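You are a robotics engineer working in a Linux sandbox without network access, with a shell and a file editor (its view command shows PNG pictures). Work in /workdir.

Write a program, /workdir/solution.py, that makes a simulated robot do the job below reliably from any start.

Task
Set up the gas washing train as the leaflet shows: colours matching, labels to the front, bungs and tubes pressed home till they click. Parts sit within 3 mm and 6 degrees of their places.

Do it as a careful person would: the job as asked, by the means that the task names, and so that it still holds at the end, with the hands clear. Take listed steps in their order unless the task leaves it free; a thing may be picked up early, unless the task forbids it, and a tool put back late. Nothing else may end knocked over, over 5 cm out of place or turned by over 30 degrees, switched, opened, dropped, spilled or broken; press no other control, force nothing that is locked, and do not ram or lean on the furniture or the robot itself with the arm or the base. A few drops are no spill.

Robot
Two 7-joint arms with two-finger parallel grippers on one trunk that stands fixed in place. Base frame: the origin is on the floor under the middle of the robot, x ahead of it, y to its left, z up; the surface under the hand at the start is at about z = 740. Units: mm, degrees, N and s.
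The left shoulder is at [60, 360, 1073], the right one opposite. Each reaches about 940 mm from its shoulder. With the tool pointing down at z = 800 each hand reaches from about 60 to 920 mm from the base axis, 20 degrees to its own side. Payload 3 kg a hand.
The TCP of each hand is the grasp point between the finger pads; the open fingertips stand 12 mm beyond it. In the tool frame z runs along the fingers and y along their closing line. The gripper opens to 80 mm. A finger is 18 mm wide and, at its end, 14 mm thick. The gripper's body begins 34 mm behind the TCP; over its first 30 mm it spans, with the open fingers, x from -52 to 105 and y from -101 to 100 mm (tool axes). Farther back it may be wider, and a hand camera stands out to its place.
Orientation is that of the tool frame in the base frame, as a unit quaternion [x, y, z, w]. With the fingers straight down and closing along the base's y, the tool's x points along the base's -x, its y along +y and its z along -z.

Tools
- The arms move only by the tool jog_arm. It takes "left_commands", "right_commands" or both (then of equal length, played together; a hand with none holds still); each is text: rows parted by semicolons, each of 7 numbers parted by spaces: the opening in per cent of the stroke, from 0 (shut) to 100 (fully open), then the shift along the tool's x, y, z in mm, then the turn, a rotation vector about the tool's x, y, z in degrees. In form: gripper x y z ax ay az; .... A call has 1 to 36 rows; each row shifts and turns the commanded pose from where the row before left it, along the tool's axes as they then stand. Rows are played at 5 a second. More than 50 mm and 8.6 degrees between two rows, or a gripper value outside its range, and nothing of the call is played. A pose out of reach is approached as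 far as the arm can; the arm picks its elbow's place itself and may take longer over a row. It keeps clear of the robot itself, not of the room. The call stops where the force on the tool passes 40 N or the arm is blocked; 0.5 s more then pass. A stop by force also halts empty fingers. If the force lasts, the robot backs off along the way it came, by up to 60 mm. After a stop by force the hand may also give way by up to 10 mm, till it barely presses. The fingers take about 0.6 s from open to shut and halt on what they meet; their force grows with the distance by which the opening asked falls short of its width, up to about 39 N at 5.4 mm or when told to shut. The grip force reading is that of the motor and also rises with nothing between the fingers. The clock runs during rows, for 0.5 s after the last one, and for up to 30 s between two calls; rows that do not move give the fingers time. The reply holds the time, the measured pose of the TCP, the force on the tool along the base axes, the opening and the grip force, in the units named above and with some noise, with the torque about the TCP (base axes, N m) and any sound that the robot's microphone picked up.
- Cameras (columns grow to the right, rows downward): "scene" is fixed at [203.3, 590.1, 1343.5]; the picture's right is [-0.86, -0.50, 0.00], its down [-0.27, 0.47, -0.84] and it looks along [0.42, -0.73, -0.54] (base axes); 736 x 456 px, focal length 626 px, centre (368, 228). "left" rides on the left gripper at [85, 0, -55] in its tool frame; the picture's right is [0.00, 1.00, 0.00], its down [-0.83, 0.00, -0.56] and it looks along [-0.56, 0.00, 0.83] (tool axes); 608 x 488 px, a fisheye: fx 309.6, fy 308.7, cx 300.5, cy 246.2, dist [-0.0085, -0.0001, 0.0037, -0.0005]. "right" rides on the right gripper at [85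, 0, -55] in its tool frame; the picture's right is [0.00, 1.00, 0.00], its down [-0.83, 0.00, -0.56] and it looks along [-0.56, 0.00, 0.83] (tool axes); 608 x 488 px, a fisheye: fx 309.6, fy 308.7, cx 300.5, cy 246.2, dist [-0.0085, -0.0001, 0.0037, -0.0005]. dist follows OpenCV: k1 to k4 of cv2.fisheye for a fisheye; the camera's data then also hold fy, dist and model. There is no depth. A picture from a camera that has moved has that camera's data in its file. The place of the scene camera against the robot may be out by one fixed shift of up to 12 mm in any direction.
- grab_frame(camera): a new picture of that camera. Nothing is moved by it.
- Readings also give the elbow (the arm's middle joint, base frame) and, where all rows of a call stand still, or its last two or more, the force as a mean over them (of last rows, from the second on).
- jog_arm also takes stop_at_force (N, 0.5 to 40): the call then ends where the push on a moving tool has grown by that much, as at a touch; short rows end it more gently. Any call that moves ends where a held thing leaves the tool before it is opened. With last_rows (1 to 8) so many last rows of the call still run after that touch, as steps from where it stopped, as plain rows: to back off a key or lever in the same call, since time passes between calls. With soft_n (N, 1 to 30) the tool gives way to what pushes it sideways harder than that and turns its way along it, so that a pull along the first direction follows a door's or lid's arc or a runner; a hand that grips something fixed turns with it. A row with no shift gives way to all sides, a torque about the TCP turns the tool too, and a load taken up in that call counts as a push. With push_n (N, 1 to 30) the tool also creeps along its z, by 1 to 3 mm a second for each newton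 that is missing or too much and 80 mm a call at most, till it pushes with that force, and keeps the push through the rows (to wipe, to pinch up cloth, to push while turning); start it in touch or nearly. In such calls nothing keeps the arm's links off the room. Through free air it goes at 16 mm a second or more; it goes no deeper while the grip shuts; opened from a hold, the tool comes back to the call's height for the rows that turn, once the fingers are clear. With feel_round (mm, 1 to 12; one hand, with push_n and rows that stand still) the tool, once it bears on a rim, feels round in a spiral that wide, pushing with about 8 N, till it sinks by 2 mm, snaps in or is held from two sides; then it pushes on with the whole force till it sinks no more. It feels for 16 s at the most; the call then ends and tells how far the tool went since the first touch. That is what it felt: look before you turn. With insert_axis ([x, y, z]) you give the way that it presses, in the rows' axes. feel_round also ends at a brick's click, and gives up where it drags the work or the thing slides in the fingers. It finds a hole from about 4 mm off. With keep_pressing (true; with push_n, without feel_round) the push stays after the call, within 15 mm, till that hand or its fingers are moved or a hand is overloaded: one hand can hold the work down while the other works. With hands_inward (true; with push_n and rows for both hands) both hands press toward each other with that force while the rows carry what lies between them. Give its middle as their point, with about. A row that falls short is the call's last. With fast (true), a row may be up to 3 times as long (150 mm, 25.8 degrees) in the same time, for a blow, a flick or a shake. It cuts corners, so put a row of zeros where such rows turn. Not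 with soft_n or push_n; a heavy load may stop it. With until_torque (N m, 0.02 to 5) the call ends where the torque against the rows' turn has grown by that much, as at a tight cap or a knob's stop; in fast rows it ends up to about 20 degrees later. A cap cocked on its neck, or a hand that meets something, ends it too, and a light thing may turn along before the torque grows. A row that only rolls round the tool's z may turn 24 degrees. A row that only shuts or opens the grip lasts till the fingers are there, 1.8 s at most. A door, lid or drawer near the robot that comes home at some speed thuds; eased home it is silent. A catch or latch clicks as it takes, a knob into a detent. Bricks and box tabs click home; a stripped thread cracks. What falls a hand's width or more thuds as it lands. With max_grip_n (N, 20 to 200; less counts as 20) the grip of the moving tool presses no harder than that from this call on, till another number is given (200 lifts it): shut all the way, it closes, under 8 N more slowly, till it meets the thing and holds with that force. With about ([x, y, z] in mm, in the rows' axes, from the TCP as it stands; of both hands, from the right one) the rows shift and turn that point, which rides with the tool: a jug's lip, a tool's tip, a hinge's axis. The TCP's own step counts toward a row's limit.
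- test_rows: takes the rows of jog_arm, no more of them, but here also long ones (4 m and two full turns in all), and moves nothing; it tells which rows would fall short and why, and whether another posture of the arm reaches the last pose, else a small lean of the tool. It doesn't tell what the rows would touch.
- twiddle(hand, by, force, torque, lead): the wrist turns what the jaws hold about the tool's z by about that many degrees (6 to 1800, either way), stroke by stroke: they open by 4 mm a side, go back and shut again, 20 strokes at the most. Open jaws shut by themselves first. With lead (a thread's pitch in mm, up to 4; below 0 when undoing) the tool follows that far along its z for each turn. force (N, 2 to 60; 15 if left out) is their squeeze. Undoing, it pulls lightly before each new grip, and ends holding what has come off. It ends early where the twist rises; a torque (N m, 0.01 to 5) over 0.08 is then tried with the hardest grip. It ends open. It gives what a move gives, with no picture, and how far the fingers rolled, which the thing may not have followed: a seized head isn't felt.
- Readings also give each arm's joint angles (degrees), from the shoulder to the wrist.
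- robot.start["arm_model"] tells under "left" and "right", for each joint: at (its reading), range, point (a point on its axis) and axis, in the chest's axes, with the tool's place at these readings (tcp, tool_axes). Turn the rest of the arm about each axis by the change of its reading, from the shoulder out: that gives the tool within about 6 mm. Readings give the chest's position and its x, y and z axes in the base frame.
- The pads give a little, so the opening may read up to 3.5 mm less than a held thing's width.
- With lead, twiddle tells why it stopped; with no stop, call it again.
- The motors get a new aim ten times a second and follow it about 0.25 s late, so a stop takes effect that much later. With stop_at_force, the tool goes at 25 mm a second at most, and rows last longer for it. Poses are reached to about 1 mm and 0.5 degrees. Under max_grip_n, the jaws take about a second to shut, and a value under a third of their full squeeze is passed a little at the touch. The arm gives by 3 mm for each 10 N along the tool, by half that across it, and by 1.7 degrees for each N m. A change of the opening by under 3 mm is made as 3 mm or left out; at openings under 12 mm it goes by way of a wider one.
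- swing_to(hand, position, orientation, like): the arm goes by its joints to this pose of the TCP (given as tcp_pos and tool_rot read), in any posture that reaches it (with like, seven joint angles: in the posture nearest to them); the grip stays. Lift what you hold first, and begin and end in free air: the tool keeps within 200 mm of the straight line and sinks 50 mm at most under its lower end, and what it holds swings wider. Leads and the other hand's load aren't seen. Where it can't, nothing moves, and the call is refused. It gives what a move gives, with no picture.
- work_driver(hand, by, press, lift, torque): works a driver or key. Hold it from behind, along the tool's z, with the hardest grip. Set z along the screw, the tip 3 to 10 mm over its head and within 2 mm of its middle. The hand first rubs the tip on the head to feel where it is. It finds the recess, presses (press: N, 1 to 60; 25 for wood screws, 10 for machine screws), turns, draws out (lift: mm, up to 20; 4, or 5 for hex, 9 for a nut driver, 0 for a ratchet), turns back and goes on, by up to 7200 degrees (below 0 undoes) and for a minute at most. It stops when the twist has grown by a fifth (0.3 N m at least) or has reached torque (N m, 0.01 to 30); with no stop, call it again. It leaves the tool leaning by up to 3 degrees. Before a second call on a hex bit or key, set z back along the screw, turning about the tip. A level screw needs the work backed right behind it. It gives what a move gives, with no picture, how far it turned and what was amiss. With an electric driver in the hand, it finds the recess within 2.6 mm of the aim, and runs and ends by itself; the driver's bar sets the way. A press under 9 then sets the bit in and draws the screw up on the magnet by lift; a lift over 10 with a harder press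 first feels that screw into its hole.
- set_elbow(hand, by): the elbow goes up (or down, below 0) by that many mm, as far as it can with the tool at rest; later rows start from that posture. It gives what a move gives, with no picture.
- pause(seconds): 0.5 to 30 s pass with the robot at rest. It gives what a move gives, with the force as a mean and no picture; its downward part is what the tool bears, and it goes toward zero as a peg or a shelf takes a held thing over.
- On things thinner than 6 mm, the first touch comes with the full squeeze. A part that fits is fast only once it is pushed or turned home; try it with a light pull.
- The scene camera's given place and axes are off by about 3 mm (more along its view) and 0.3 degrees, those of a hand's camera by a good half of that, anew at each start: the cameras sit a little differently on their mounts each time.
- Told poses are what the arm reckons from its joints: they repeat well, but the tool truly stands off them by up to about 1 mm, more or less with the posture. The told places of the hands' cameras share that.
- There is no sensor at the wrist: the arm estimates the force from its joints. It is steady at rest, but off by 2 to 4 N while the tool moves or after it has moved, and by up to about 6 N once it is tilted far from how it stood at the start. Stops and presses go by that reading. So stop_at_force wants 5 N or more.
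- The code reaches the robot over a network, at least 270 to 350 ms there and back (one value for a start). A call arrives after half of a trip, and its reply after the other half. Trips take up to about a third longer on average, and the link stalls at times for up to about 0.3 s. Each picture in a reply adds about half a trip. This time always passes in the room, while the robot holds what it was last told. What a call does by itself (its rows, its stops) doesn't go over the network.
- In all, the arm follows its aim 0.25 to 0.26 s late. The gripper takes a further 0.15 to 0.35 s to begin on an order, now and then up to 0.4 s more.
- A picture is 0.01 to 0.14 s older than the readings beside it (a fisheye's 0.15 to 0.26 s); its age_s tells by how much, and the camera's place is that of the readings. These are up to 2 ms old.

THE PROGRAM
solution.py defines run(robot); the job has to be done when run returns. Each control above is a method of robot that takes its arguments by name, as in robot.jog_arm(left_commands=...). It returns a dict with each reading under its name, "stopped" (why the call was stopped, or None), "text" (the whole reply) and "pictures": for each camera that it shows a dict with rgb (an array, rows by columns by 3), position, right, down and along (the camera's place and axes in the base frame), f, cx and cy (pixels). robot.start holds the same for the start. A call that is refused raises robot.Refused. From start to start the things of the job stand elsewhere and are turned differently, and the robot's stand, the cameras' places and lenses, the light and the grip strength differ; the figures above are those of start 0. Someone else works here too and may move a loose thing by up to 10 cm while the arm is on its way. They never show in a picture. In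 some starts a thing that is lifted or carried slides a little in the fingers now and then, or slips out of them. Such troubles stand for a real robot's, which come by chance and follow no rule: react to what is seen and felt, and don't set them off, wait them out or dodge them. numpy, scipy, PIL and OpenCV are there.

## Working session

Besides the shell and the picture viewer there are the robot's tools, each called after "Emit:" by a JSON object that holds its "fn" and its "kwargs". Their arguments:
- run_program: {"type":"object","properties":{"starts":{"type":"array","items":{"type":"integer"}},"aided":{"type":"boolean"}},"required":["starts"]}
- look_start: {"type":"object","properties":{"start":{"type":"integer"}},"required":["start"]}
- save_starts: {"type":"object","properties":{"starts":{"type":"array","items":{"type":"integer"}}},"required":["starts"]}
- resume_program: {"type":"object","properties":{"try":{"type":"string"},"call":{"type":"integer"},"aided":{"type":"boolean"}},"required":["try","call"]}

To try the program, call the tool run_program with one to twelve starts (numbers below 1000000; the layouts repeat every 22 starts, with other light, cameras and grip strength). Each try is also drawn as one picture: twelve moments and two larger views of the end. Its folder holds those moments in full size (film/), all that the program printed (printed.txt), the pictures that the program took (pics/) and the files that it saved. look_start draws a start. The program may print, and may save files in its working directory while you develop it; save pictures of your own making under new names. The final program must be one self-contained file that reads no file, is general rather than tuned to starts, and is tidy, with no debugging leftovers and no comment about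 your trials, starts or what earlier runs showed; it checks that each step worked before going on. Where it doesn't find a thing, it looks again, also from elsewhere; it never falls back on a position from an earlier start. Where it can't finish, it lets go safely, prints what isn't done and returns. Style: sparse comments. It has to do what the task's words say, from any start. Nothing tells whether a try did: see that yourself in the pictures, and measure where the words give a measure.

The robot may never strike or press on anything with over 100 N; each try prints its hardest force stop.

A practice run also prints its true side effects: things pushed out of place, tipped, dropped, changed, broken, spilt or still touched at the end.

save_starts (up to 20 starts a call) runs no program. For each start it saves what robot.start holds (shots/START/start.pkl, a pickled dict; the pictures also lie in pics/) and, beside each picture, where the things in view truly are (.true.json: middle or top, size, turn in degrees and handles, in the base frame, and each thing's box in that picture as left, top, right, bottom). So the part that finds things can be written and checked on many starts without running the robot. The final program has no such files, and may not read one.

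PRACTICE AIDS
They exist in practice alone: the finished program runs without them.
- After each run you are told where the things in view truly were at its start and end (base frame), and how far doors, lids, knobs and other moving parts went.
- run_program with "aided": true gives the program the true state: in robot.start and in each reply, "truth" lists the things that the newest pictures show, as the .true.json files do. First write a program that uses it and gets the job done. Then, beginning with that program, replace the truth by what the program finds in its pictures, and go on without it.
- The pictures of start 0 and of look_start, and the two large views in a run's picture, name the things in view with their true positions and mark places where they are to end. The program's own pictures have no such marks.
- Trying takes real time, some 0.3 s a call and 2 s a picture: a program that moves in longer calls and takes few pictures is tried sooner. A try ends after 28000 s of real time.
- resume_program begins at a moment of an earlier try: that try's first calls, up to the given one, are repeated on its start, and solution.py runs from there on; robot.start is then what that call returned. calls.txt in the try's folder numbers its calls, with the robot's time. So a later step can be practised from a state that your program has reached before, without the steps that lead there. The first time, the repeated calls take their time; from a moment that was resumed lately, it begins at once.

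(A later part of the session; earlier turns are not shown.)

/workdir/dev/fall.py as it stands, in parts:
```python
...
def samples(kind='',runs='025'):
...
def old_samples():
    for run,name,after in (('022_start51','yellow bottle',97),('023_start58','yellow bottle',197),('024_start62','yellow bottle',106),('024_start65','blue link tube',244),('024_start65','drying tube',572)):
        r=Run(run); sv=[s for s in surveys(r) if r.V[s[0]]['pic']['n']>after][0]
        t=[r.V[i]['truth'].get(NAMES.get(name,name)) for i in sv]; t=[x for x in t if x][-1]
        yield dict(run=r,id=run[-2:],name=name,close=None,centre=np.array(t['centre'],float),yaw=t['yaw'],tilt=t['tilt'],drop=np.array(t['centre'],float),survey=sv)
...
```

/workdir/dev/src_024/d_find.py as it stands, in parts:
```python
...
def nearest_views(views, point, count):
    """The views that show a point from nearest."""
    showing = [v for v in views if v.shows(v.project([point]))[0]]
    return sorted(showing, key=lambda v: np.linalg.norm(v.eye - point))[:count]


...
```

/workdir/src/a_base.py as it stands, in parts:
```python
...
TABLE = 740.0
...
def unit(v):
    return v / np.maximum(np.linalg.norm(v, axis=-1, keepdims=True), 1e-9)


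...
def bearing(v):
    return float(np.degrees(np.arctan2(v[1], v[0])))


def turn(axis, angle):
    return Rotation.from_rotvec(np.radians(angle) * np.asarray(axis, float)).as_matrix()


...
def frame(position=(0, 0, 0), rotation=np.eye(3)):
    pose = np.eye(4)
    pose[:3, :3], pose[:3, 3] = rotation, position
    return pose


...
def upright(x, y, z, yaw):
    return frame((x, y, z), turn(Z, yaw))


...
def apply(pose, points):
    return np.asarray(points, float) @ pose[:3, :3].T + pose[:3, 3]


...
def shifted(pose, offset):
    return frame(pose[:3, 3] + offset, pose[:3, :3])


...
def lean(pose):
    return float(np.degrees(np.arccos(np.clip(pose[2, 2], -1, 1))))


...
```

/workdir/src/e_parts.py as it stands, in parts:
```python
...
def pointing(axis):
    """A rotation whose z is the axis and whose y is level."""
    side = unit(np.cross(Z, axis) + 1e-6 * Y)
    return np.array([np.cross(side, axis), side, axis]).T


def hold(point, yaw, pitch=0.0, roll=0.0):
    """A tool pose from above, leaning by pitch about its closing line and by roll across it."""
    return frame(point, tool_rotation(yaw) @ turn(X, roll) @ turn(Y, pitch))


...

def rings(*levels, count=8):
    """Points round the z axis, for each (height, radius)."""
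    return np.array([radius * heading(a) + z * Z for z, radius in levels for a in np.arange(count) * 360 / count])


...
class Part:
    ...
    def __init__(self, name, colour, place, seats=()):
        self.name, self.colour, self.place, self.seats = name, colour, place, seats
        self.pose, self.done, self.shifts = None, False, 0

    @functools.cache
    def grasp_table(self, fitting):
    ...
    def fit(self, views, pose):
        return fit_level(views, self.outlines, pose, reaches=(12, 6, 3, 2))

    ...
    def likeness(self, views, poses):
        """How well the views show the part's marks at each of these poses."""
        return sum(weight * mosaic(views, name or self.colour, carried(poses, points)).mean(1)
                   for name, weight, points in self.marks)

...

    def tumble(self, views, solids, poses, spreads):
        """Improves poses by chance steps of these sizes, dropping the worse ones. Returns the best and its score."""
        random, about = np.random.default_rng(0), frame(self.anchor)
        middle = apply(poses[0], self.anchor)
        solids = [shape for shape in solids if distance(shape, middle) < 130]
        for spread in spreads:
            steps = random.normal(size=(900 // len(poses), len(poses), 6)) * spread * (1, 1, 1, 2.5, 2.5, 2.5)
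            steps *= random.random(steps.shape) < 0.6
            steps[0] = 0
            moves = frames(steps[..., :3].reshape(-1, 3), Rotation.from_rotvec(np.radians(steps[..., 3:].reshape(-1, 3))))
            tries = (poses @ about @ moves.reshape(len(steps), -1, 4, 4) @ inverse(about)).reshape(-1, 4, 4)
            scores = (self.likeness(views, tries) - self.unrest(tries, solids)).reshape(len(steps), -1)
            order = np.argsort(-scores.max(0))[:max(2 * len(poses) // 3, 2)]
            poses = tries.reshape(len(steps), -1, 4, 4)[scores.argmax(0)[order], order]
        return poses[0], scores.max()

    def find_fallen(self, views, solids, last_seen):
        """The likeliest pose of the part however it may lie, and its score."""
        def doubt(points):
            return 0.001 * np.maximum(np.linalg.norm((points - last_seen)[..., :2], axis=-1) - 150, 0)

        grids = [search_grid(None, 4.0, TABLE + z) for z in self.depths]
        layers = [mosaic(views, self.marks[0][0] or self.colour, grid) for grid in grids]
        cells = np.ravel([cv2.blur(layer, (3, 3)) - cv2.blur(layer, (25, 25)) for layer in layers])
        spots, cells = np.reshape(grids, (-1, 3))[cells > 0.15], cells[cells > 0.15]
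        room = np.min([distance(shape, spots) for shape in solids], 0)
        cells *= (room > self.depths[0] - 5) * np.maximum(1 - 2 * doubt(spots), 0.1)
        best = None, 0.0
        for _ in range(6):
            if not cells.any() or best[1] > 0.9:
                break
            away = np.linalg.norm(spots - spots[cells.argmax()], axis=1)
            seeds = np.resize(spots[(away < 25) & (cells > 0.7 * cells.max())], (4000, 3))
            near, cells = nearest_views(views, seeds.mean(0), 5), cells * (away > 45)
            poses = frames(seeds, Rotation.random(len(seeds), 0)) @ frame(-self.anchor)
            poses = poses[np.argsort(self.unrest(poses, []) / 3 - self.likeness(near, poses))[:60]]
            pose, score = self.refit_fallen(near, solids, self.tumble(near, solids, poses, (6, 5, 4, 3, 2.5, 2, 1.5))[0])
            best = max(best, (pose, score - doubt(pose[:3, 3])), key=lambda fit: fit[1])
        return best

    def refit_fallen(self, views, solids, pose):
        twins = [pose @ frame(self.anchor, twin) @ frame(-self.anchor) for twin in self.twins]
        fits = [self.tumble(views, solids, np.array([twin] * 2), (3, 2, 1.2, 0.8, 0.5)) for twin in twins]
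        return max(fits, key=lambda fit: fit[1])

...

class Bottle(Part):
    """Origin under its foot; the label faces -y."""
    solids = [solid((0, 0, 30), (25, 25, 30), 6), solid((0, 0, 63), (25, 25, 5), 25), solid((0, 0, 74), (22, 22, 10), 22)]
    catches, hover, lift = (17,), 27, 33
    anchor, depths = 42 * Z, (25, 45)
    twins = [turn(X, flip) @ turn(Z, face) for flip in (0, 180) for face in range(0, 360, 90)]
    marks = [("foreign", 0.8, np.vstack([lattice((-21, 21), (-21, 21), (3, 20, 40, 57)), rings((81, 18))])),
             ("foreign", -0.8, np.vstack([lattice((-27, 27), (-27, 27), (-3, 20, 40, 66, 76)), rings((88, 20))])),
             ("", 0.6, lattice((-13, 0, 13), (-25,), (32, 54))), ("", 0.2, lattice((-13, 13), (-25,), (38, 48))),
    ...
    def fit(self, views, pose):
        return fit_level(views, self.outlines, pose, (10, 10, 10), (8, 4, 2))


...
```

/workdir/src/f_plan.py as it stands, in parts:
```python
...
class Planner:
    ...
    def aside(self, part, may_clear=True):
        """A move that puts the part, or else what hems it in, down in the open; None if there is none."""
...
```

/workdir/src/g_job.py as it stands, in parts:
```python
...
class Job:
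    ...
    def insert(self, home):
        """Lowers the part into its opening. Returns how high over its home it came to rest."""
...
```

```bash
cd /workdir; cat src/g_job.py; cat dev/hook.py dev/drop.py
```

```text
# ---------------------------------------------------------------- the job

SURVEY = ((480, 330, 0), (480, 90, 0), (660, 70, 0), (660, 330, 0), (790, 290, -80), (780, 110, -130), (600, 330, -125))
TRIES = ((0, 0), (1.4, 0), (-1.4, 0), (0, 1.3), (0, -1.3), (0, 0), (2.7, 0), (-2.7, 0), (1.4, 1.4), (1.4, -1.4))


class Trouble(Exception):
    pass


class Job:
    def __init__(self, robot):
        readings = dict(robot.start)
        self.arms = [Arm(robot, name, readings) for name in HANDS]
        self.parts = parts_list()
        self.bench = self.planner = None
        self.held = self.way_back = None

    # ---- moving and looking

    def outline(self, arm):
        """The points of the hand and of what it holds."""
        load = part_points(self.held.part, inverse(self.held.grasp)) if self.held and self.held.arm is arm else []
        return hand_points(max(arm.width, arm.opening)) + load

    def sweep(self, arm, path):
        """Plays a path through free air; with a load in short stretches, to check on it."""
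        solids = self.planner.solids(arm) if self.planner else [solid((600, -740, 1000), (900, 200, 900))]
        stretch = 4 if self.held else len(path)
        for first in range(0, len(path), stretch):
            stopped = arm.sweep(path[first:first + stretch], lambda q: Planner.link_room(arm, q, solids))
            self.check_hold(stopped)
            if stopped:
                raise Trouble("the arm was stopped on its way")

    def travel(self, arm, target):
        path = self.planner.route(arm, arm.aim, target, self.outline(arm))
        if path is None:
            raise Trouble("no clear way")
        self.sweep(arm, path)
        if gap(arm.pose, target)[0] > 6:
            self.sweep(arm, between(arm.aim, target, 10))
        if gap(arm.pose, target)[0] > 6:
            raise Trouble("the arm fell short")

    def park(self, arms):
        for arm in arms:
            if gap(arm.pose, parked(arm))[0] > 10:
                self.travel(arm, parked(arm))

    def look(self, arm, pose):
        """Pictures from both sides of a tool pose, or from higher up where there is no room."""
        across = unit(pose[:3, 1] * (1, 1, 0))
        across *= 1 if across @ (arm.aim - pose)[:3, 3] > 0 else -1
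        solids, views = self.planner.solids(arm), []
        for side in (1, -1):
            poses = np.array([shifted(pose, side * reach * across + rise * Z)
                              for reach, rise in ((38, 0), (38, 25), (20, 0), (38, 55), (20, 55), (0, 0))])
            free = (clearance(solids, poses, self.outline(arm)) > 5) & np.isfinite(self.planner.arm_cost(arm, poses, solids))
            self.travel(arm, poses[free.argmax()] if free.any() else pose)
            views.append(arm.view())
        return views

    def survey(self, inward):
        """Takes pictures of the whole bench from high above it with both hands."""
        views = []
        for arm in self.arms:
            pictures, arm.opening = [], 80.0
            poses = [frame((x - inward, arm.side * (y - inward), 990), tool_rotation(arm.side * yaw)) for x, y, yaw in SURVEY]
            for pose in poses + [parked(arm)]:
                with contextlib.suppress(Trouble):
                    self.sweep(arm, between(arm.aim, pose, 45))
                pictures += [arm.picture()] if len(pictures) < len(poses) else []
            if self.bench is None:
                arm.mount, arm.balance = calibrate_mount(pictures[:3], arm.width), white_balance(pictures[:2])
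            views += [arm.view(picture) for picture in pictures]
        return views

    def search(self):
        """Finds the bench's fittings and all loose parts anew; looks from elsewhere too while any is missing."""
        views = []
        for inward in (0, 45):
            views += self.survey(inward)
            self.bench = Bench(views, self.bench and self.bench.tray)
            for part in self.parts:
                if not part.done:
                    part.pose = part.find(views, self.bench)
            if all(part.pose is not None for part in self.parts):
                break
        self.bench.note_clutter(views, self.parts)
        self.planner = Planner(self.arms, self.bench, self.parts)

    def begin(self):
        for arm in self.arms:
            arm.move(parked(arm), 45)
        self.search()

    # ---- taking hold

    def locate(self, part, views, shift):
        pose, share = part.refit(views, self.bench)
        if share < 0.25 or part.shown(views[-1], pose) < 0.18 or gap(pose, part.pose)[0] > shift:
            raise Trouble(f"the {part.name} isn't where it was")
        part.pose = pose

    def take(self, move):
        arm, part, grasp = move.arm, move.part, move.grasp
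        self.park(other for other in self.arms if other is not arm)
        arm.opening = 80.0
        views = self.look(arm, shifted(above(part.pose @ grasp), -part.pose[:3, :3] @ grasp[:3, 3] * (1, 1, 0)))
        self.locate(part, views, 30)
        if not self.planner.still_free(move):
            return False
        arm.grip(move.width + move.slack)
        self.travel(arm, above(part.pose @ grasp))
        if arm.move(backed(part.pose @ grasp), 5, stop_at_force=12):
            raise Trouble(f"the hand met something over the {part.name}")
        views.append(arm.view())
        self.locate(part, views, 5)
        if arm.move(part.pose @ grasp, 4, stop_at_force=9):
            if gap(arm.pose, part.pose @ grasp)[0] > 3:
                raise Trouble(f"the hand met something at the {part.name}")
            arm.play([raised(arm.aim, 1)])
        miss = inverse(part.pose @ grasp) @ arm.pose
        grasp = nudged(grasp, np.r_[miss[:3, 3], rotvec(miss[:3, :3])] * (1, 0, 1, 0, 1, 0))  # the pads centre the part
        arm.grip(0)
        if not max(move.width - 8, 2) < arm.width < move.width + 5:
            raise Trouble(f"the fingers missed the {part.name}")
        way_out = [frame(shift) @ arm.aim for shift in [0 * Z] + self.planner.way_out(part)]
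        self.held, part.pose = move._replace(grasp=grasp, width=arm.width), None
        self.way_back = [tool @ inverse(grasp) for tool in way_out[::-1]]
        stopped = arm.play(through(way_out, 5), stop_at_force=14)
        self.check_hold(stopped)
        if stopped:
            raise Trouble(f"the {part.name} doesn't come free")
        return True

    def check_hold(self, stopped=None):
        held = self.held
        if held and ("left the tool" in (stopped or "") or abs(held.arm.width - held.width) > held.part.give):
            held.arm.rest()
            if held.arm.width < 2:
                self.held = None
                raise Trouble(f"the {held.part.name} slipped out")
            self.held = held._replace(width=held.arm.width)
            raise Trouble(f"the {held.part.name} slid in the fingers")

    def check_grasp(self, views, more=lambda pose, view: [], adopt=True):
        """Measures how the part sits in the fingers."""
        held, views = self.held, [view.moved(self.held.arm.mount) for view in views]
        grasp, share = held.part.fit_held(views, held.grasp, more)
        if share < 0.4 and isinstance(held.part, Tube):
            slid = max((held.part.fit_held(views, raised(held.grasp, slide), more) for slide in (4, 8, 13)), key=lambda fit: fit[1])
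            grasp, share = slid if slid[1] > max(share + 0.12, 0.42) else (grasp, share)
        if not isinstance(held.part, Tube) and (share < 0.5 or gap(grasp, held.grasp)[0] > (4 if adopt else 2.2)):
            raise Trouble(f"the {held.part.name} slid in the fingers")
        if share > 0.3 and adopt:
            self.held = held._replace(grasp=grasp)

    def let_go(self, pose):
        arm, part = self.held.arm, self.held.part
        opening, self.held, part.pose = self.held.width + 11, None, pose
        arm.grip(opening)
        arm.play(between(arm.aim, backed(arm.aim), 6) + between(backed(arm.aim), above(arm.aim), 20))

    # ---- putting down and fitting

    def lower(self, arm, home, bottom, catches, force=7):
        """Goes down to a height over the tool pose home, slowly where a touch is due. Returns the height reached."""
        top = height = arm.pose[2, 3] - home[2, 3]
        path = []
        while height > bottom:
            height -= 1.2 if any(-3 < height - catch < 6 for catch in catches) else 4
            path.append(raised(arm.aim, height - top))
        self.check_hold(arm.play(path, stop_at_force=force))
        return arm.pose[2, 3] - home[2, 3]

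    def put_down(self):
        arm, part, goal = self.held.arm, self.held.part, self.held.goal
        self.travel(arm, raised(goal @ self.held.grasp, 25))
        self.lower(arm, goal @ self.held.grasp, -8, (0,))
        part.shifts += 1
        self.let_go(goal)

    def seat(self, views):
        """Where the held part goes, as these views show it."""
        arm, part, goal = self.held.arm, self.held.part, self.held.goal
        others = [shape for p in self.parts if p.done and isinstance(p, Tube) for shape in p.solids_at(p.pose)]
        to_part = inverse(self.held.grasp @ arm.mount)
        home = part.home(self.bench.tray, [view.without(part.solids_at(view.pose @ to_part) + others) for view in views])
        return frame(home[:3, 3], (goal if part.round else home)[:3, :3])

    def sight_tip(self, home):
        """Holds a tube's tip in front of the bung's bare top, and measures both in one picture."""
        arm, part, bung = self.held.arm, self.held.part, self.held.part.seats[-1][0]
        tool = raised(home @ self.held.grasp, part.catches[0] + 12)
        eye, tip = apply(tool, arm.mount[:3, 3]), apply(raised(home, part.catches[0] + 12), part.tip)
        behind = eye + (tip - eye) * (eye[2] - bung.pose[2, 3]) / (eye[2] - tip[2])
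        spots = apply(bung.pose, [r * heading(a) for r in (11, 13) for a in range(0, 360, 15)])
        trails = spots[:, None] + np.arange(-3, 13, 1.5)[:, None] * unit((behind - eye) * (1, 1, 0))
        poses = np.array([shifted(tool, spot - behind) for spot in spots])
        room = clearance(self.planner.solids(arm), poses, self.outline(arm))
        score = (bung.bare(apply(inverse(bung.pose), trails), 3.5) * np.linspace(2, 1, trails.shape[1])).sum(1)
        self.travel(arm, poses[np.argmax(score + 2 * np.minimum(room, 4))])
        view = arm.view()
        top = arm.mount @ inverse(view.pose) @ bung.pose
        for with_end in (False, True):
            self.check_grasp([view], functools.partial(part.tip_outlines, top=top, with_end=with_end))
        return self.seat([view])

    def line_up(self, beyond, aside):
        """Brings the held part just over its opening, or a little off it as the camera sees it. Returns its home."""
        arm, part, goal = self.held.arm, self.held.part, self.held.goal
        views = self.look(arm, raised(goal @ self.held.grasp, part.hover))
        self.check_grasp(views)
        home = self.seat(views)
        if isinstance(part, Tube):
            for _ in range(3):
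                before, home = self.held.grasp, self.sight_tip(home)
                if np.linalg.norm(apply(inverse(before), part.tip) - apply(inverse(self.held.grasp), part.tip)) < 4:
                    break
        else:
            self.travel(arm, raised(home @ self.held.grasp, part.catches[0] + 11))
            self.check_grasp([arm.view()], adopt=False)
        sight = unit((apply(home, part.tip) - apply(home @ self.held.grasp, arm.mount[:3, 3])) * (1, 1, 0))
        tool = raised(shifted(home, beyond * sight + aside * np.cross(Z, sight)) @ self.held.grasp, part.catches[0] + 6)
        arm.move(tool, 6)
        arm.settle(tool, apply(inverse(self.held.grasp), part.tip))
        return home

    def insert(self, home):
        """Lowers the part into its opening. Returns how high over its home it came to rest."""
        arm, part = self.held.arm, self.held.part
        tool = home @ self.held.grasp
        height = self.lower(arm, tool, -1.5, part.catches + (0,))
        if height > 6 and isinstance(part, Bottle):
            arm.rest(5, push_n=10, feel_round=4, insert_axis=(-arm.aim[2, :3]).tolist())
        if height > 3 and (isinstance(part, Bottle) or part.round or part.entered < height < part.catches[0] - 8):
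            height = self.lower(arm, tool, -1.5, part.catches + (0,), 12)
        return height

    @staticmethod
    def press(arm, unloaded, most, firm=0):
        """Presses down till it clicks and the force is firm. Returns whether it clicked, and the height reached."""
        start = arm.aim
        while arm.force[2] - unloaded[2] < (firm if "snap" in arm.heard else most) and gap(start, arm.aim)[0] < 55:
            if arm.move(raised(arm.aim, -1.4), 0.7):
                break
        lowest = arm.pose[2, 3]
        arm.move(raised(arm.aim, max(arm.force[2] - unloaded[2], 0) / 2.6), 3)
        return "snap" in arm.heard, lowest

    def push_home(self, arm, part, home):
        """Presses the part down with the shut fingertips. Returns whether it clicked, and how high it stays."""
        arm.grip(0)
        arm.heard, start = "", part.pose[2, 3] - home[2, 3] + 14
        for spot in part.crown:
            tool = self.planner.touching(arm, part, home @ frame(spot))
            self.travel(arm, raised(tool, start))
            unloaded = arm.force
            self.lower(arm, tool, -4, part.catches + (1,))
            clicked, lowest = self.press(arm, unloaded, 33, part.firm)
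            arm.move(raised(tool, start), 6)
            if clicked:
                break
        arm.move(raised(arm.aim, HOVER), 20)
        return clicked, lowest - tool[2, 3]

    def fit(self):
        arm, part = self.held.arm, self.held.part
        for offset in TRIES:
            home = self.line_up(*part.leeway * np.array(offset))
            arm.heard, unloaded = "", arm.force
            height = self.insert(home)
            if height < part.entered:
                break
            arm.move(raised(arm.aim, part.catches[0] + 15 - height), 4, stop_at_force=14)
        else:
            raise Trouble(f"the {part.name} doesn't go in")
        clicked = isinstance(part, Bottle) or not part.firm and self.press(arm, unloaded, 30)[0]
        self.let_go(home if clicked else raised(home, height))
        if not clicked:
            clicked, height = self.push_home(arm, part, home)
        part.done = clicked or height < 6
        part.pose = home if part.done else raised(home, height)
        if not clicked:
            print(f"The {part.name} didn't click.")

    # ---- the whole job

    def put_back(self):
        """Takes the held part back the way it came, with room for how far it may have slid; else sets it down below."""
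        arm, way = self.held.arm, [pose @ self.held.grasp for pose in self.way_back]
        if min(gap(arm.pose, pose)[0] for pose in through(way, 2)) > 4:
            self.held = self.held._replace(grasp=raised(self.held.grasp, 30))
            try:
                arm.move(raised(arm.aim, 35), 5, stop_at_force=14)
                self.travel(arm, raised(way[0], 30))
            except Trouble:
                way = [frame((*arm.aim[:2, 3], way[-1][2, 3]), arm.aim[:3, :3])]
        if self.held:
            ahead = [pose for pose in way if pose[2, 3] < arm.aim[2, 3] + 1]
            arm.play(through([arm.aim] + ahead + [raised(way[-1], -3)], 2.5), stop_at_force=8)
            self.let_go(None)

    def clear_away(self, arm):
        """Puts down what the hand holds and takes it out of the way."""
        if self.held:
            self.put_back()
        for _ in range(3):
            with contextlib.suppress(Trouble):
                if gap(arm.pose, parked(arm))[0] > 10:
                    arm.grip(max(arm.width + 10, arm.opening))
                    arm.move(above(arm.aim), 8, stop_at_force=14)
                return self.park([arm])
        return None

    def carry_out(self, move):
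        try:
            if self.take(move):
                self.fit() if move.fitting else self.put_down()
        except Trouble as trouble:
            print(f"{trouble}: looking again.")
            for arm in sorted(self.arms, key=lambda arm: arm is not move.arm):
                self.clear_away(arm)
            self.search()

    def work(self):
        self.begin()
        for part in self.parts[1:]:
            for _ in range(4):
                move = part.pose is not None and not part.shifts and self.planner.early_move(part)
                if not move:
                    break
                self.carry_out(move)
        for part in 2 * self.parts:
            for _ in range(6):
                due = not part.done and part.pose is not None and all(seat.done for seat, _ in part.seats)
                move = due and self.planner.next_move(part)
                if not move:
                    break
                self.carry_out(move)
        for part in self.parts:
            if not part.done:
                print(f"The {part.name} isn't in place.")
        for arm in self.arms:
            self.clear_away(arm)


def run(robot):
    Job(robot).work()


import pickle, json, traceback, time as _time
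NAMES={'red bottle':'generator bottle','blue bottle':'wash bottle','yellow bottle':'trap bottle'}
def _f(x):
    if isinstance(x,np.ndarray) and x.shape==(4,4): return f'[{x[0,3]:.1f} {x[1,3]:.1f} {x[2,3]:.1f} y{bearing(x[:,0] if lean(x)<45 or lean(x)>135 else x[:,2]):.1f} l{lean(x):.1f}]'
    if isinstance(x,np.ndarray): return str(np.round(x,1).tolist())
    if isinstance(x,float): return f'{x:.2f}'
    return str(x)
class Proxy:
    def __init__(s, robot):
        s.r=robot; s.Refused=robot.Refused; s.k=0; s.start=robot.start; s.n=0; s.truth={}; s.log=open('log.txt','w'); s.views=[]; s.fits=[]; s.fresh=[]; s.moved=[]; s.states={}
        for t in s.start.get('truth',[]): s.truth[t['name']]=t
    def __getattr__(s,name):
        f=getattr(s.r,name)
        def g(**k):
            try: r=f(**k)
            except s.Refused as e: s.say('REFUSED',name,e); raise
            s.n+=1
            s.fresh=[t['name'] for t in r.get('truth',[])]
            for t in r.get('truth',[]): s.truth[t['name']]=t
            h='left' if 'left_commands' in k or k.get('hand')=='left' else 'right'
            if name=='grab_frame': s.log.write(f"{s.n} pic {k['camera']}\n"); r['pictures'][k['camera']]['n']=s.n; r['pictures'][k['camera']]['k']=s.k; s.k+=1
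            else:
                o=' '.join(f'{a[:4]}={b}' for a,b in k.items() if not a.endswith('commands') and a not in ('hand','position','orientation','like','insert_axis'))
                s.log.write(f"{s.n} t{r.get('clock')} {name[:3]} {h[0]} {o} p{r.get(h+'_tcp_pos')} w{r.get(h+'_width')} F{r.get(h+'_contact_force')} q{[round(x) for x in r.get(h+'_joint angles',[])]} {(r.get('stopped') or '')[:110]} {r.get('heard') or ''}\n")
            if 'feel_round' in k: s.say('feel',[l for l in r['text'].split('\n') if 'feel' in l or 'felt' in l or 'touch' in l][:2])
            s.log.flush()
            return r
        return g
    def say(s,*a):
        s.log.write(f'#{s.n} '+' '.join(map(_f,a))+'\n'); s.log.flush()
    def tr(s,n):
        n=NAMES.get(n,n); t=s.truth.get(n); return f"T{'' if n in s.fresh else '(old)'}{[int(c) for c in t['centre']]} y{t['yaw']:.0f} l{t['tilt']}" if t else ''
    def close(s):
        pickle.dump((s.views,s.fits),open('rec.pkl','wb')); pickle.dump(s.states,open('states.pkl','wb'))
def instrument(R):
    def wrap_(cls,name,after):
        f=cls.__dict__[name]
        def g(self,*a,**k):
            r=f(self,*a,**k); after(self,r,*a); return r
        setattr(cls,name,g)
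    view0=Arm.view
    def view(self,picture=None):
        picture=picture or self.picture(); v=view0(self,picture); v.id=len(R.views)
        R.views.append(dict(pic={a:b for a,b in picture.items() if a!='rgb'},pose=v.pose,opening=v.opening,balance=self.balance,hand=self.name,mount=self.mount,truth={n:R.truth[n] for n in R.fresh})); return v
    Arm.view=view
    def refit(p,r,views,bench):
        R.fits.append(('refit',p.name,[v.id for v in views],p.pose,r)); R.say('refit',p.name,len(views),r[0],r[1],float(p.shown(views[-1],r[0])),R.tr(p.name))
    for c in (Part,Funnel): wrap_(c,'refit',refit)
    def held(p,r,views,grasp,more=None):
        R.fits.append(('held',p.name,[v.id for v in views],grasp,r,[(s.name,s.pose) for s,x in p.seats])); d=inverse(r[0])@grasp
        R.say('held',p.name,len(views),np.r_[d[:3,3],rotvec(d[:3,:3])],'tip',apply(inverse(r[0]),p.tip)-apply(inverse(grasp),p.tip),r[1])
    wrap_(Part,'fit_held',held)
    def home(p,r,tray,views=()):
        if len(views): R.fits.append(('home',p.name,[v.id for v in views],tray,r,[(s.name,s.pose) for s,x in p.seats])); R.say('home',p.name,r,'vs tray',(r-tray@p.place)[:2,3])
    for c in (Part,Bottle): wrap_(c,'home',home)
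    wrap_(Job,'lower',lambda j,r,*a: R.say('lower',float(r)))
    pr=Job.press
    def press(arm,*a):
        r=pr(arm,*a); R.say('press',r[0],float(r[1]),arm.heard.split()); return r
    Job.press=staticmethod(press)
    co=Job.carry_out
    def carry_out(j,m):
        R.say('=== MOVE',m.part.name,m.arm.name,'fit' if m.fitting else 'aside',float(m.cost),'tool',m.part.pose@m.grasp,'to',m.goal@m.grasp,f'cpu{_time.process_time():.0f}')
        R.states[R.n]=pickle.dumps(dict(bench={a:b for a,b in j.bench.__dict__.items() if a not in('grid','covered')},parts=[(p.pose,p.done,p.shifts) for p in j.parts],arms=[{a:(b.__dict__ if a=='kinematics' else b) for a,b in x.__dict__.items() if a not in('robot','readings')} for x in j.arms],readings={a:b for a,b in j.arms[0].readings.items() if a not in('pictures','truth')}))
        return co(j,m)
    Job.carry_out=carry_out
    T0=Trouble.__init__
    def ti(self,*a): R.say('!!! TROUBLE',*a); T0(self,*a)
    Trouble.__init__=ti
_run=run
def run(robot):
    global R; R=Proxy(robot); instrument(R); R.n=globals().get('FIRST',0)
    try: _run(R)
    except Exception as e: R.say(traceback.format_exc()); print("" if type(e).__name__=="_Stop" else traceback.format_exc()[-400:])
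    finally: R.close()

import random
DROPS={}; RNG=random.Random(0)
_sweep=Job.sweep
def _dropping(j,arm,path):
    if j.held and DROPS.get(j.held.part.name) is not None and len(path)>2:
        rise=DROPS.pop(j.held.part.name)
        path=[raised(p,min(rise,25*(i+1))) for i,p in enumerate(path)]
        k=RNG.randrange(3 if rise else 0,max(len(path)-1,4 if rise else 1))
        _sweep(j,arm,path[:k]) if k else None
        R.say('DROP',j.held.part.name,arm.pose)
        arm.opening=j.held.width+22; arm.play((path[k:] or path[-1:])[:3]); arm.play([raised(arm.aim,40)]); arm.grip(0)
        j.check_hold('left the tool')
    return _sweep(j,arm,path)
Job.sweep=_dropping
```

```bash
cd /workdir; cat dev/fall.py dev/t40.py dev/collect.py dev/st.py dev/sv.py; cat resume lg ov; ls runs | tail -30; du -sh runs
```

```text
import sys,re,json; sys.path.insert(0,'/workdir/dev')
from rp import *
from st import state
NAMES={'red bottle':'generator bottle','blue bottle':'wash bottle','yellow bottle':'trap bottle'}
def samples(kind='',runs='025'):
    for d in sorted(glob.glob(f'/workdir/runs/{runs}*')):
        r=None; drops={}
        for l in open(d+'/log.txt'):
            m=re.match(r'#\d+ DROP (.*) \[(\S+) (\S+) (\S+) ',l)
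            if m: drops[m[1]]=np.array([float(m[k]) for k in (2,3,4)])
            m=re.match(r'#\d+ CLOSE (.*) (\[\d+, \d+\]) T\S*?(\[.*?\]) y(\S+) l(\S+)',l)
            if m and kind in m[1]:
                r=r or Run(d.split('/')[-1])
                yield dict(run=r,id=d[-2:],name=m[1],close=json.loads(m[2]),centre=np.array(json.loads(m[3]),float),yaw=float(m[4]),tilt=float(m[5]),drop=drops.get(m[1]))
def tag(im,t): cv2.putText(im,t,(3,14),0,0.45,(255,255,255),1,cv2.LINE_AA); return im
def sheet(ims,n,f='view/m.png'):
    ims=ims+[ims[0]*0]*(-len(ims)%n); cv2.imwrite('/workdir/'+f,np.vstack([np.hstack(ims[i:i+n]) for i in range(0,len(ims),n)]))
def old_samples():
    for run,name,after in (('022_start51','yellow bottle',97),('023_start58','yellow bottle',197),('024_start62','yellow bottle',106),('024_start65','blue link tube',244),('024_start65','drying tube',572)):
        r=Run(run); sv=[s for s in surveys(r) if r.V[s[0]]['pic']['n']>after][0]
        t=[r.V[i]['truth'].get(NAMES.get(name,name)) for i in sv]; t=[x for x in t if x][-1]
        yield dict(run=r,id=run[-2:],name=name,close=None,centre=np.array(t['centre'],float),yaw=t['yaw'],tilt=t['tilt'],drop=np.array(t['centre'],float),survey=sv)
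def survey_of(s):
    if 'survey' not in s:
        r=s['run']; first=min(json.loads(m) [0] for m in re.findall(r'CLOSE .* (\[\d+, \d+\]) T',open(r.dir+'/log.txt').read())); s['survey']=list(range(first-14,first))
    return [s['run'].view(i) for i in s['survey']]
def scene(s):
    """bench solids and the other parts (from the truth where they stand upright)"""
    r=s['run']; vs=survey_of(s); S=pickle.load(open(r.dir+'/states.pkl','rb')); n0=r.V[s['survey'][0]]['pic']['n']
    P=state(r.dir.split('/')[-1],max(n for n in S if n<n0)); T={}
    for v in vs: T.update(v.truth)
    part=[p for p in P.parts if p.name==s['name']][0]; part.pose=None
    for p in P.parts:
        t=T.get(NAMES.get(p.name,p.name))
        if p is part or t is None or isinstance(p,Funnel): continue
        c=np.array(t['centre'],float)
        p.pose=None if t['tilt']>10 else upright(*(c+{Bottle:-42,Bung:13,Link:51,DryingTube:-22}[type(p)]*Z),t['yaw'])
    return P,part,vs
MID={'Bottle':42*Z,'Bung':-13*Z,'Link':-51*Z,'DryingTube':22*Z}
def wire(v,part,pose,half,k):
    pts=np.vstack(part_points(part,pose))[:,:3]; c=apply(pose,MID[type(part).__name__]); im=crop(v,c,half,k); c=v.project([c])[0]
    for p in v.project(pts): cv2.circle(im,tuple(((p-c+half)*k*16).astype(int)),20,(255,0,255),-1,cv2.LINE_AA,4)
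    return im
import sys,time; sys.path.insert(0,'/workdir/dev')
from fall import *
np.set_printoptions(precision=1,suppress=True,linewidth=150)
ims=[]
for kind in sys.argv[1:]:
  for s in list(samples(kind))+[s for s in old_samples() if kind in s['name']]:
    if s['tilt']==0 and kind=='bottle' and 1: continue
    P,part,vs=scene(s); t=time.time(); solids=P.solids(None,part)
    pose,score=part.find_fallen(vs,solids,s['centre'] if s['drop'] is None else s['drop']); t=time.time()-t
    if pose is None: print(s['id'],s['name'],'NONE'); continue
    m=MID[type(part).__name__]; o=f"{s['id']} {s['name'][:8]:8s} l{s['tilt']:<4.0f} {score:.2f} d{np.linalg.norm(apply(pose,m)-s['centre']):<4.0f} l{lean(pose):<4.0f} {t:.0f}s r{0 if s['drop'] is None else np.linalg.norm((s['drop']-s['centre'])[:2]):.0f}"
    v=nearest_views(vs,s['centre'],1)[0]
    if s['close']:
        cl=[s['run'].view(i) for i in s['close']]; v=cl[0]; pose,score=part.refit_fallen(cl,solids,pose)
        o+=f" | {score:.2f} d{np.round(apply(pose,m)-s['centre'])} l{lean(pose):.0f}"
    print(o); half=120 if kind=='link' else 90; ims.append(tag(wire(v,part,pose,half,120/half),s['id']))
sheet(ims,7)

def _work(j):
    st=j.arms[0].robot.start; seed=int(st['left_tcp_pos'][0]*10+st['right_tcp_pos'][1]*10); RNG.seed(seed)
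    j.begin(); j.search=lambda: None
    kind=RNG.random()<0.45
    names=['blue link tube','yellow link tube','drying tube'] if kind else ['blue bottle','yellow bottle','red bung','blue bung','yellow bung']
    DROPS.update({n:0 for n in names})
    if not kind: DROPS['yellow bottle']=70; DROPS['blue bottle']=RNG.choice([0,30])
    lost=[]
    for part in j.parts:
        if part.name=='thistle funnel' or not kind and isinstance(part,Tube): continue
        for _ in range(3):
            if part.done or part.pose is None: break
            move=j.planner.next_move(part)
            if not move: break
            j.carry_out(move)
        if part.pose is None:
            lost.append(part)
            t=R.truth.get(NAMES.get(part.name,part.name)); j.planner.fixed.append(solid(t['centre'],(45,45,45),45))
    for arm in j.arms: j.clear_away(arm)
    j.survey(0)
    j.planner.fixed=j.bench.solids()
    for part in lost:
        c=np.array(R.truth[NAMES.get(part.name,part.name)]['centre'],float)
        arm=j.arms[int(c[1]<0)]
        with contextlib.suppress(Trouble):
            j.park(a for a in j.arms if a is not arm)
            vs=j.look(arm,frame((c[0],c[1],max(c[2]+105,905)),tool_rotation(0)))
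            R.say('CLOSE',part.name,[v.id for v in vs],R.tr(part.name))
    j.park(j.arms)
Job.work=_work
import sys,pickle,glob; sys.path.insert(0,'/workdir/dev')
from sv import *
np.set_printoptions(precision=1,suppress=True,linewidth=150)
def state(run,n):
    S=pickle.loads(pickle.load(open(glob.glob(f'/workdir/runs/{run}*')[0]+'/states.pkl','rb'))[n])
    b=Bench.__new__(Bench); b.__dict__=S['bench']; parts=parts_list()
    for p,s in zip(parts,S['parts']): p.pose,p.done,p.shifts=s
    arms=[]
    for d in S['arms']:
        a=Arm.__new__(Arm); a.__dict__=dict(d,readings=S['readings']); k=Kinematics.__new__(Kinematics); k.__dict__=a.kinematics; a.kinematics=k; arms.append(a)
    return Planner(arms,b,parts)
import pickle, glob, sys, json
sys.path.insert(0,'/workdir'); sys.path.insert(0,'/workdir/dev')
import numpy as np, cv2
from mont import mont
def survey(layout):
    f=glob.glob(f'/workdir/runs/01[01]_start{22+layout}/survey.pkl')[0]
    return pickle.load(open(f,'rb'))
import os
def src(*names):
    import glob
    g={}
    for f in sorted(glob.glob('/workdir/src/*.py')):
        exec(compile(open(f).read(),f,'exec'),g)
    return g
G=src(); globals().update({k:v for k,v in G.items() if not k.startswith('__')})
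def told_pose(picture):
    u, _, vt = np.linalg.svd(np.array([picture["right"], picture["down"], picture["along"]], float).T)
    return frame(picture["position"], u @ vt)
def views(layout):
    st,out,truth=survey(layout)
    for f in glob.glob(f'/workdir/shots/{layout}/pics/*.true.json'):
        for t in json.load(open(f))['things']: truth.setdefault(t['name'],t)
    res=[]
    for h in HANDS:
        pics=[o for o in out if o[0]==h]
        cf=f'/workdir/dev/cache/m{layout}{h}.npy'
        if not os.path.exists(cf): np.save(cf,calibrate_mount([o[1] for o in pics[:3]],pics[0][3]))
        m=np.load(cf)
        p0=frame(st[h+'_tcp_pos'],Rotation.from_quat(st[h+'_tool_rot']).as_matrix())
        tm=inverse(p0)@told_pose(st['pictures'][h])
        bal=white_balance([o[1] for o in pics[:2]])
        res+=[View(o[1],told_pose(o[1])@inverse(tm)@m,o[3],bal,h) for o in pics]
    return res,truth
def bgr(rgb,gain=1.3): return np.clip(rgb[:,:,::-1]*gain,0,255).astype(np.uint8).copy()
def draw(v,lines,centre=None,half=70,k=4,gain=1.3):
    pts=np.concatenate([l[2][0] for l in lines]); px=v.project(pts)
    c=(px.min(0)+px.max(0))/2 if centre is None else centre
    M=np.array([[k,0,half*k-k*c[0]],[0,k,half*k-k*c[1]]],float)
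    im=cv2.warpAffine(bgr(v.rgb,gain),M,(2*half*k,2*half*k),flags=cv2.INTER_CUBIC)
    for p in px: cv2.circle(im,tuple(((p-c+half)*k*16).astype(int)),20,(255,0,255),-1,cv2.LINE_AA,4)
    return im
#!/bin/bash
# ./resume RUN CALL [devfiles]: builds a solution that carries on from the state logged at that call
cd /workdir
python3 - "$1" "$2" > /tmp/res.py <<'P'
import sys,glob,pickle,base64
st=pickle.load(open(glob.glob(f'runs/{sys.argv[1]}*')[0]+'/states.pkl','rb'))[int(sys.argv[2])]
print(f'''
import base64
FIRST={sys.argv[2]}
_S=pickle.loads(base64.b64decode({base64.b64encode(st)!r}))
def _arm(self,robot,name,readings):
    readings.update({{a:b for a,b in _S['readings'].items() if a not in robot.start}})
    self.__dict__=dict(_S['arms'][HANDS.index(name)],robot=robot,readings=readings)
    k=Kinematics.__new__(Kinematics); k.__dict__=self.kinematics; self.kinematics=k
Arm.__init__=_arm
def _begin(self):
    self.bench=Bench.__new__(Bench); self.bench.__dict__=_S['bench']
    for p,s in zip(self.parts,_S['parts']): p.pose,p.done,p.shifts=s
    self.planner=Planner(self.arms,self.bench,self.parts)
Job.begin=_begin
''')
P
shift; shift
./build dev/hook.py /tmp/res.py "$@"
#!/bin/bash
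# ./lg RUN FROM TO [width] : log lines for calls FROM..TO without pictures and joints
awk -v a=$2 -v b=$3 '{n=$1; sub("#","",n)} n+0>=a && n+0<=b && $2!="pic"' /workdir/runs/$1*/log.txt | sed -E 's/ t[0-9.]+ / /; s/stopped in row ([0-9]+) \((left|right) hand\): /STOP\1 /; s/the force on the tool changed by as much.*/force/; s/, /,/g' | if [ -z "$Q" ]; then sed -E 's/ q\[[^]]*\]//'; else cat; fi | cut -c1-${4:-150}
#!/bin/bash
# ./ov RUN... : the moves of a run in brief
for r in "$@"; do for d in /workdir/runs/$r*; do echo -n "== ${d##*/}"; grep -E "MOVE|TROUBLE|^#[0-9]+ (lower|press|DROP)" $d/log.txt | sed -E 's/ tool .*//; s/=== MOVE //; s/ (left|right) / /; s/ tube//; s/thistle //; s/!!! TROUBLE/!!/; s/(red|blue|yellow) (bo|bu|li)[a-z]*/\1\2/; s/red/r/; s/blue/b/; s/yellow/y/; s/funnel/fun/; s/drying/dry/' | awk '{ if ($2=="lower") printf(" %.0f", $3); else if ($2=="DROP") printf(" DROP"); else if ($2=="press") printf(" P%s",substr($3,1,1)); else if ($2=="!!") {printf(" !%s-%s-%s",substr($1,2),$(NF-1),$NF)} else printf(" |%s %s%s",substr($1,2),$2,($3=="fit"?"":">"))}' | cut -c1-${W:-700}; echo; done; done
022_start50
022_start51
022_start52
022_start64
023_start53
023_start54
023_start55
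023_start56
023_start57
023_start58
024_start59
024_start60
024_start61
024_start62
024_start63
024_start65
024_start67
024_start74
025_start66
025_start68
025_start69
025_start70
025_start71
025_start72
025_start73
025_start75
025_start76
025_start77
025_start78
025_start79
2.9G	runs
```

```bash
cd /workdir; rm -rf dev/src_025; cp -r src dev/src_025; python3 - <<'P'
import re
def sub(f,a,b,n=1):
    s=open(f).read(); assert s.count(a)>=1,(f,a); open(f,'w').write(s.replace(a,b,n))
E='src/e_parts.py'
sub(E,'''    """A rotation whose z is the axis and whose y is level."""
    side = unit(np.cross(Z, axis) + 1e-6 * Y)
''','''    """A rotation whose z is the axis and whose y is about level."""
    side = unit(np.cross(Z, axis) if abs(axis[2]) < 0.96 else np.cross(axis, X))
''')
sub(E,'''def rings(''','''def astride(rod, radius, spins, pitches):
    """Tool poses that pinch a rod, the z axis of a pose, as deep as a surface under it may allow; and how shallow."""
    for spin, pitch in itertools.product(spins, pitches):
        tool = hold((0, 0, 0), spin, pitch)
        sunk = np.abs(turn(Y, pitch)[0]) @ (9, 0, 12) + 0.6 - radius
        for out in (2, sunk, sunk + 1, sunk + 2.5):
            yield rod @ shifted(tool, -out * unit(tool[:3, 2] * (1, 1, 0))), out


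def lying(height, tilt, spin=0):
    return frame(height * Z, turn(Y, tilt) @ turn(Z, spin))


def rings(''')
sub(E,'''        self.pose, self.done, self.shifts = None, False, 0
''','''        self.pose, self.done, self.shifts = None, False, 0
        self.fallen, self.last_seen = False, None
''')
# tumble: steps in world axes, optional level only
sub(E,'''    def tumble(self, views, solids, poses, spreads):
        """Improves poses by chance steps of these sizes, dropping the worse ones. Returns the best and its score."""
        random, about = np.random.default_rng(0), frame(self.anchor)
''','''    def tumble(self, views, solids, poses, spreads, freedom=(1, 1, 1, 2.5, 2.5, 2.5)):
        """Improves poses by chance steps of these sizes, dropping the worse ones. Returns the best and its score."""
        random, about = np.random.default_rng(0), frame(self.anchor)
''')
sub(E,'''            steps = random.normal(size=(900 // len(poses), len(poses), 6)) * spread * (1, 1, 1, 2.5, 2.5, 2.5)
''','''            steps = random.normal(size=(900 // len(poses), len(poses), 6)) * spread * freedom
''')
sub(E,'''    def find_fallen(self, views, solids, last_seen):
        """The likeliest pose of the part however it may lie, and its score."""
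        def doubt(points):
            return 0.001 * np.maximum(np.linalg.norm((points - last_seen)[..., :2], axis=-1) - 150, 0)
''','''    def likeliest(self, views, solids):
        """The likeliest pose of the part however it may lie, and its score."""
        def doubt(points):
            away = points - (points if self.last_seen is None else self.last_seen)
            return 0.001 * np.maximum(np.linalg.norm(away[..., :2], axis=-1) - 150, 0)
''')
sub(E,'''            pose, score = self.refit_fallen(near, solids, self.tumble(near, solids, poses, (6, 5, 4, 3, 2.5, 2, 1.5))[0])
''','''            pose, score = self.refit_fallen(near, solids, self.tumble(near, solids, poses, (6, 5, 4, 3, 2.5, 2, 1.5))[0])
''')
s=open(E).read()
a=s.index('    def refit_fallen('); b=s.index('class Bottle(')
s=s[:a]+'''    def refit_fallen(self, views, solids, pose, twins=None):
        """Improves a pose, trying the ways of lying that look much like it too."""
        twins = [pose @ frame(self.anchor, twin) @ frame(-self.anchor) for twin in twins or self.twins]
        fits = [self.tumble(views, solids, np.array([twin] * 2), (3, 2, 1.2, 0.8, 0.5)) for twin in twins]
        pose, score = max(fits, key=lambda fit: fit[1])
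        for lie in self.lies:
            level = self.levelled(pose, lie)
            if level is not None:
                flat, flat_score = self.tumble(views, solids, np.array([level] * 2), (2, 1.2, 0.6), self.sliding(lie))
                if flat_score > score - 0.15:
                    return flat, score
        return pose, score

    def levelled(self, pose, lie):
        """The pose nearest to this one that rests on the bench in this way; None if it isn't near."""
        up = pose[2, :3]
        spin = turn(Z, bearing(up) - bearing(lie[2, :3])) if self.rolls and lean(lie) % 180 else np.eye(3)
        off = pose[:3, :3] @ spin @ lie[:3, :3].T
        level = upright(0, 0, TABLE, bearing(off[:, 0] - np.cross(Z, off[:, 1]))) @ lie @ frame(rotation=spin.T)
        shift = apply(pose, self.anchor) - apply(level, self.anchor)
        return shifted(level, shift * (1, 1, 0)) if lean(off) < 14 and abs(shift[2]) < 6 else None


'''+s[b:]
open(E,'w').write(s)
P
echo
```

```text
(no output)
```

```bash
cd /workdir; python3 - <<'P'
def sub(f,a,b,n=1):
    s=open(f).read(); assert s.count(a)>=1,(f,a); open(f,'w').write(s.replace(a,b,n))
E='src/e_parts.py'
sub(E,'''    def tumble(self, views, solids, poses, spreads, freedom=(1, 1, 1, 2.5, 2.5, 2.5)):
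        """Improves poses by chance steps of these sizes, dropping the worse ones. Returns the best and its score."""
        random, about = np.random.default_rng(0), frame(self.anchor)
''','''    def tumble(self, views, solids, poses, spreads, level=False):
        """Improves poses by chance steps of these sizes, dropping the worse ones. Returns the best and its score."""
        random, about = np.random.default_rng(0), frame(self.anchor, poses[0, :3, :3].T if level else np.eye(3))
        freedom = (1, 1, 0, 0, 0, 2.5) if level else (1, 1, 1, 2.5, 2.5, 2.5)
''')
s=open(E).read()
a=s.index('    def refit_fallen('); b=s.index('class Bottle(')
s=s[:a]+'''    def refit_fallen(self, views, solids, pose, twins=None):
        """Improves a pose, trying the ways of lying that look much like it too, and lays it flat if it nearly is."""
        twins = [pose @ frame(self.anchor, twin) @ frame(-self.anchor) for twin in twins or self.twins]
        fits = [self.tumble(views, solids, np.array([twin] * 2), (3, 2, 1.2, 0.8, 0.5)) for twin in twins]
        pose, score = max(fits, key=lambda fit: fit[1])
        if self.rolls:
            pose = frame(pose[:3, 3], pointing(pose[:3, 2]))
        for lie in self.lies:
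            off = pose[:3, :3] @ lie[:3, :3].T
            flat = upright(0, 0, TABLE, bearing(off[:, 0] - np.cross(Z, off[:, 1]))) @ lie
            shift = apply(pose, self.anchor) - apply(flat, self.anchor)
            if lean(off) < 14 and abs(shift[2]) < 6:
                flats = np.array([shifted(flat, shift * (1, 1, 0))] * 2)
                flat, flat_score = self.tumble(views, solids, flats, (2, 1.2, 0.6), level=True)
                return flat if flat_score > score - 0.2 else pose, score
        return pose, score

    def find_anyhow(self, views, solids):
        """Takes the likeliest pose of all for the part's, unless the one found the usual way is as likely."""
        pose, score = self.likeliest(views, solids)
        if score < 0.5:
            return
        if self.pose is not None:
            usual, found = (self.likeness(nearest_views(views, apply(p, self.anchor), 5), p[None])[0] for p in (self.pose, pose))
            away, tilt = np.linalg.norm(apply(pose, self.anchor) - apply(self.pose, self.anchor)), pose[:3, 2] @ self.pose[:3, 2]
            if usual > found - 0.15 or away < 6 and tilt > 0.96:
                return
        self.pose, self.fallen = pose, True

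    def nearest_lie(self):
        """How the part is to rest on the bench if it is put aside."""
        return max(self.lies, key=lambda lie: lie[2, :3] @ self.pose[2, :3])

    def lettings(self):
        """The poses over a spot on the bench in which the part may be let go, and their costs."""
        return [(self.nearest_lie(), 0)]


'''+s[b:]
open(E,'w').write(s)
P
sed -n 1,60p src/e_parts.py | head -5; python3 - <<'P'
import sys; sys.path.insert(0,'/workdir/dev')
from fall import *
for s in list(samples(''))+list(old_samples()): print(s['id'],s['name'],s['centre'],s['yaw'],s['tilt'])
P
```

```text
# ---------------------------------------------------------------- parts

def search_grid(near, step, z):
66 blue bottle [619. 145. 782.] -39.0 0.0
66 yellow bottle [621. -85. 806.] -99.0 0.0
66 red bung [725.  95. 753.] -112.0 180.0
68 blue bottle [569.  76. 782.] 143.0 0.0
68 yellow bottle [686.   9. 806.] -89.0 0.0
68 red bung [710. 248. 753.] 95.0 180.0
68 blue bung [765. -44. 753.] -44.0 0.0
69 blue link tube [726. 403. 745.] 0.0 88.0
69 yellow link tube [761. 221. 784.] 100.0 139.0
69 drying tube [705. -15. 749.] -9.0 90.0
70 blue link tube [786. 310. 745.] 138.0 88.0
70 yellow link tube [754. 132. 747.] 98.0 90.0
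70 drying tube [708.  -8. 749.] 173.0 90.0
71 blue link tube [726. 297. 745.] 152.0 88.0
71 drying tube [796.  69. 749.] 86.0 90.0
72 blue bottle [615.  27. 806.] 92.0 0.0
72 red bung [553. 175. 753.] -92.0 0.0
72 yellow bung [ 597. -112.  753.] -107.0 0.0
73 blue link tube [555. 238. 745.] 99.0 88.0
73 yellow link tube [712. 103. 790.] 109.0 150.0
73 drying tube [646.  18. 749.] 14.0 90.0
75 yellow bottle [553. 142. 765.] 86.0 90.0
75 red bung [657. 351. 753.] -89.0 0.0
75 blue bung [675. -29. 768.] -77.0 142.0
75 yellow bung [ 650. -154.  753.] 85.0 0.0
76 blue bottle [738. 243. 782.] -138.0 0.0
76 yellow bottle [647. 301. 782.] -71.0 0.0
76 blue link tube [652. 314. 745.] 161.0 88.0
76 yellow link tube [721.  79. 745.] 133.0 88.0
76 drying tube [ 733. -167.  751.] -55.0 92.0
77 blue bottle [453. -54. 782.] -83.0 0.0
77 yellow bottle [657. 194. 765.] 66.0 90.0
77 red bung [729. 231. 753.] -74.0 0.0
77 blue bung [ 660. -198.  753.] 22.0 0.0
77 yellow bung [ 527. -199.  753.] 73.0 180.0
78 blue link tube [657. 294. 745.] -176.0 88.0
78 yellow link tube [668. 259. 749.] -175.0 91.0
78 drying tube [635.   1. 773.] 153.0 90.0
79 blue bottle [535. 330. 782.] 116.0 0.0
79 yellow bottle [354. 120. 765.] -151.0 90.0
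79 red bung [794. 308. 758.] 174.0 84.0
79 blue bung [584. -33. 764.] -90.0 84.0
79 yellow bung [ 477. -166.  753.] -92.0 0.0
51 yellow bottle [713. 281. 765.] -73.0 90
58 yellow bottle [470. 226. 765.] 128.0 90
62 yellow bottle [528. 293. 765.] 97.0 90
65 blue link tube [917. 191. 788.] 87.0 145
65 drying tube [875. 176. 754.] -124.0 96
```

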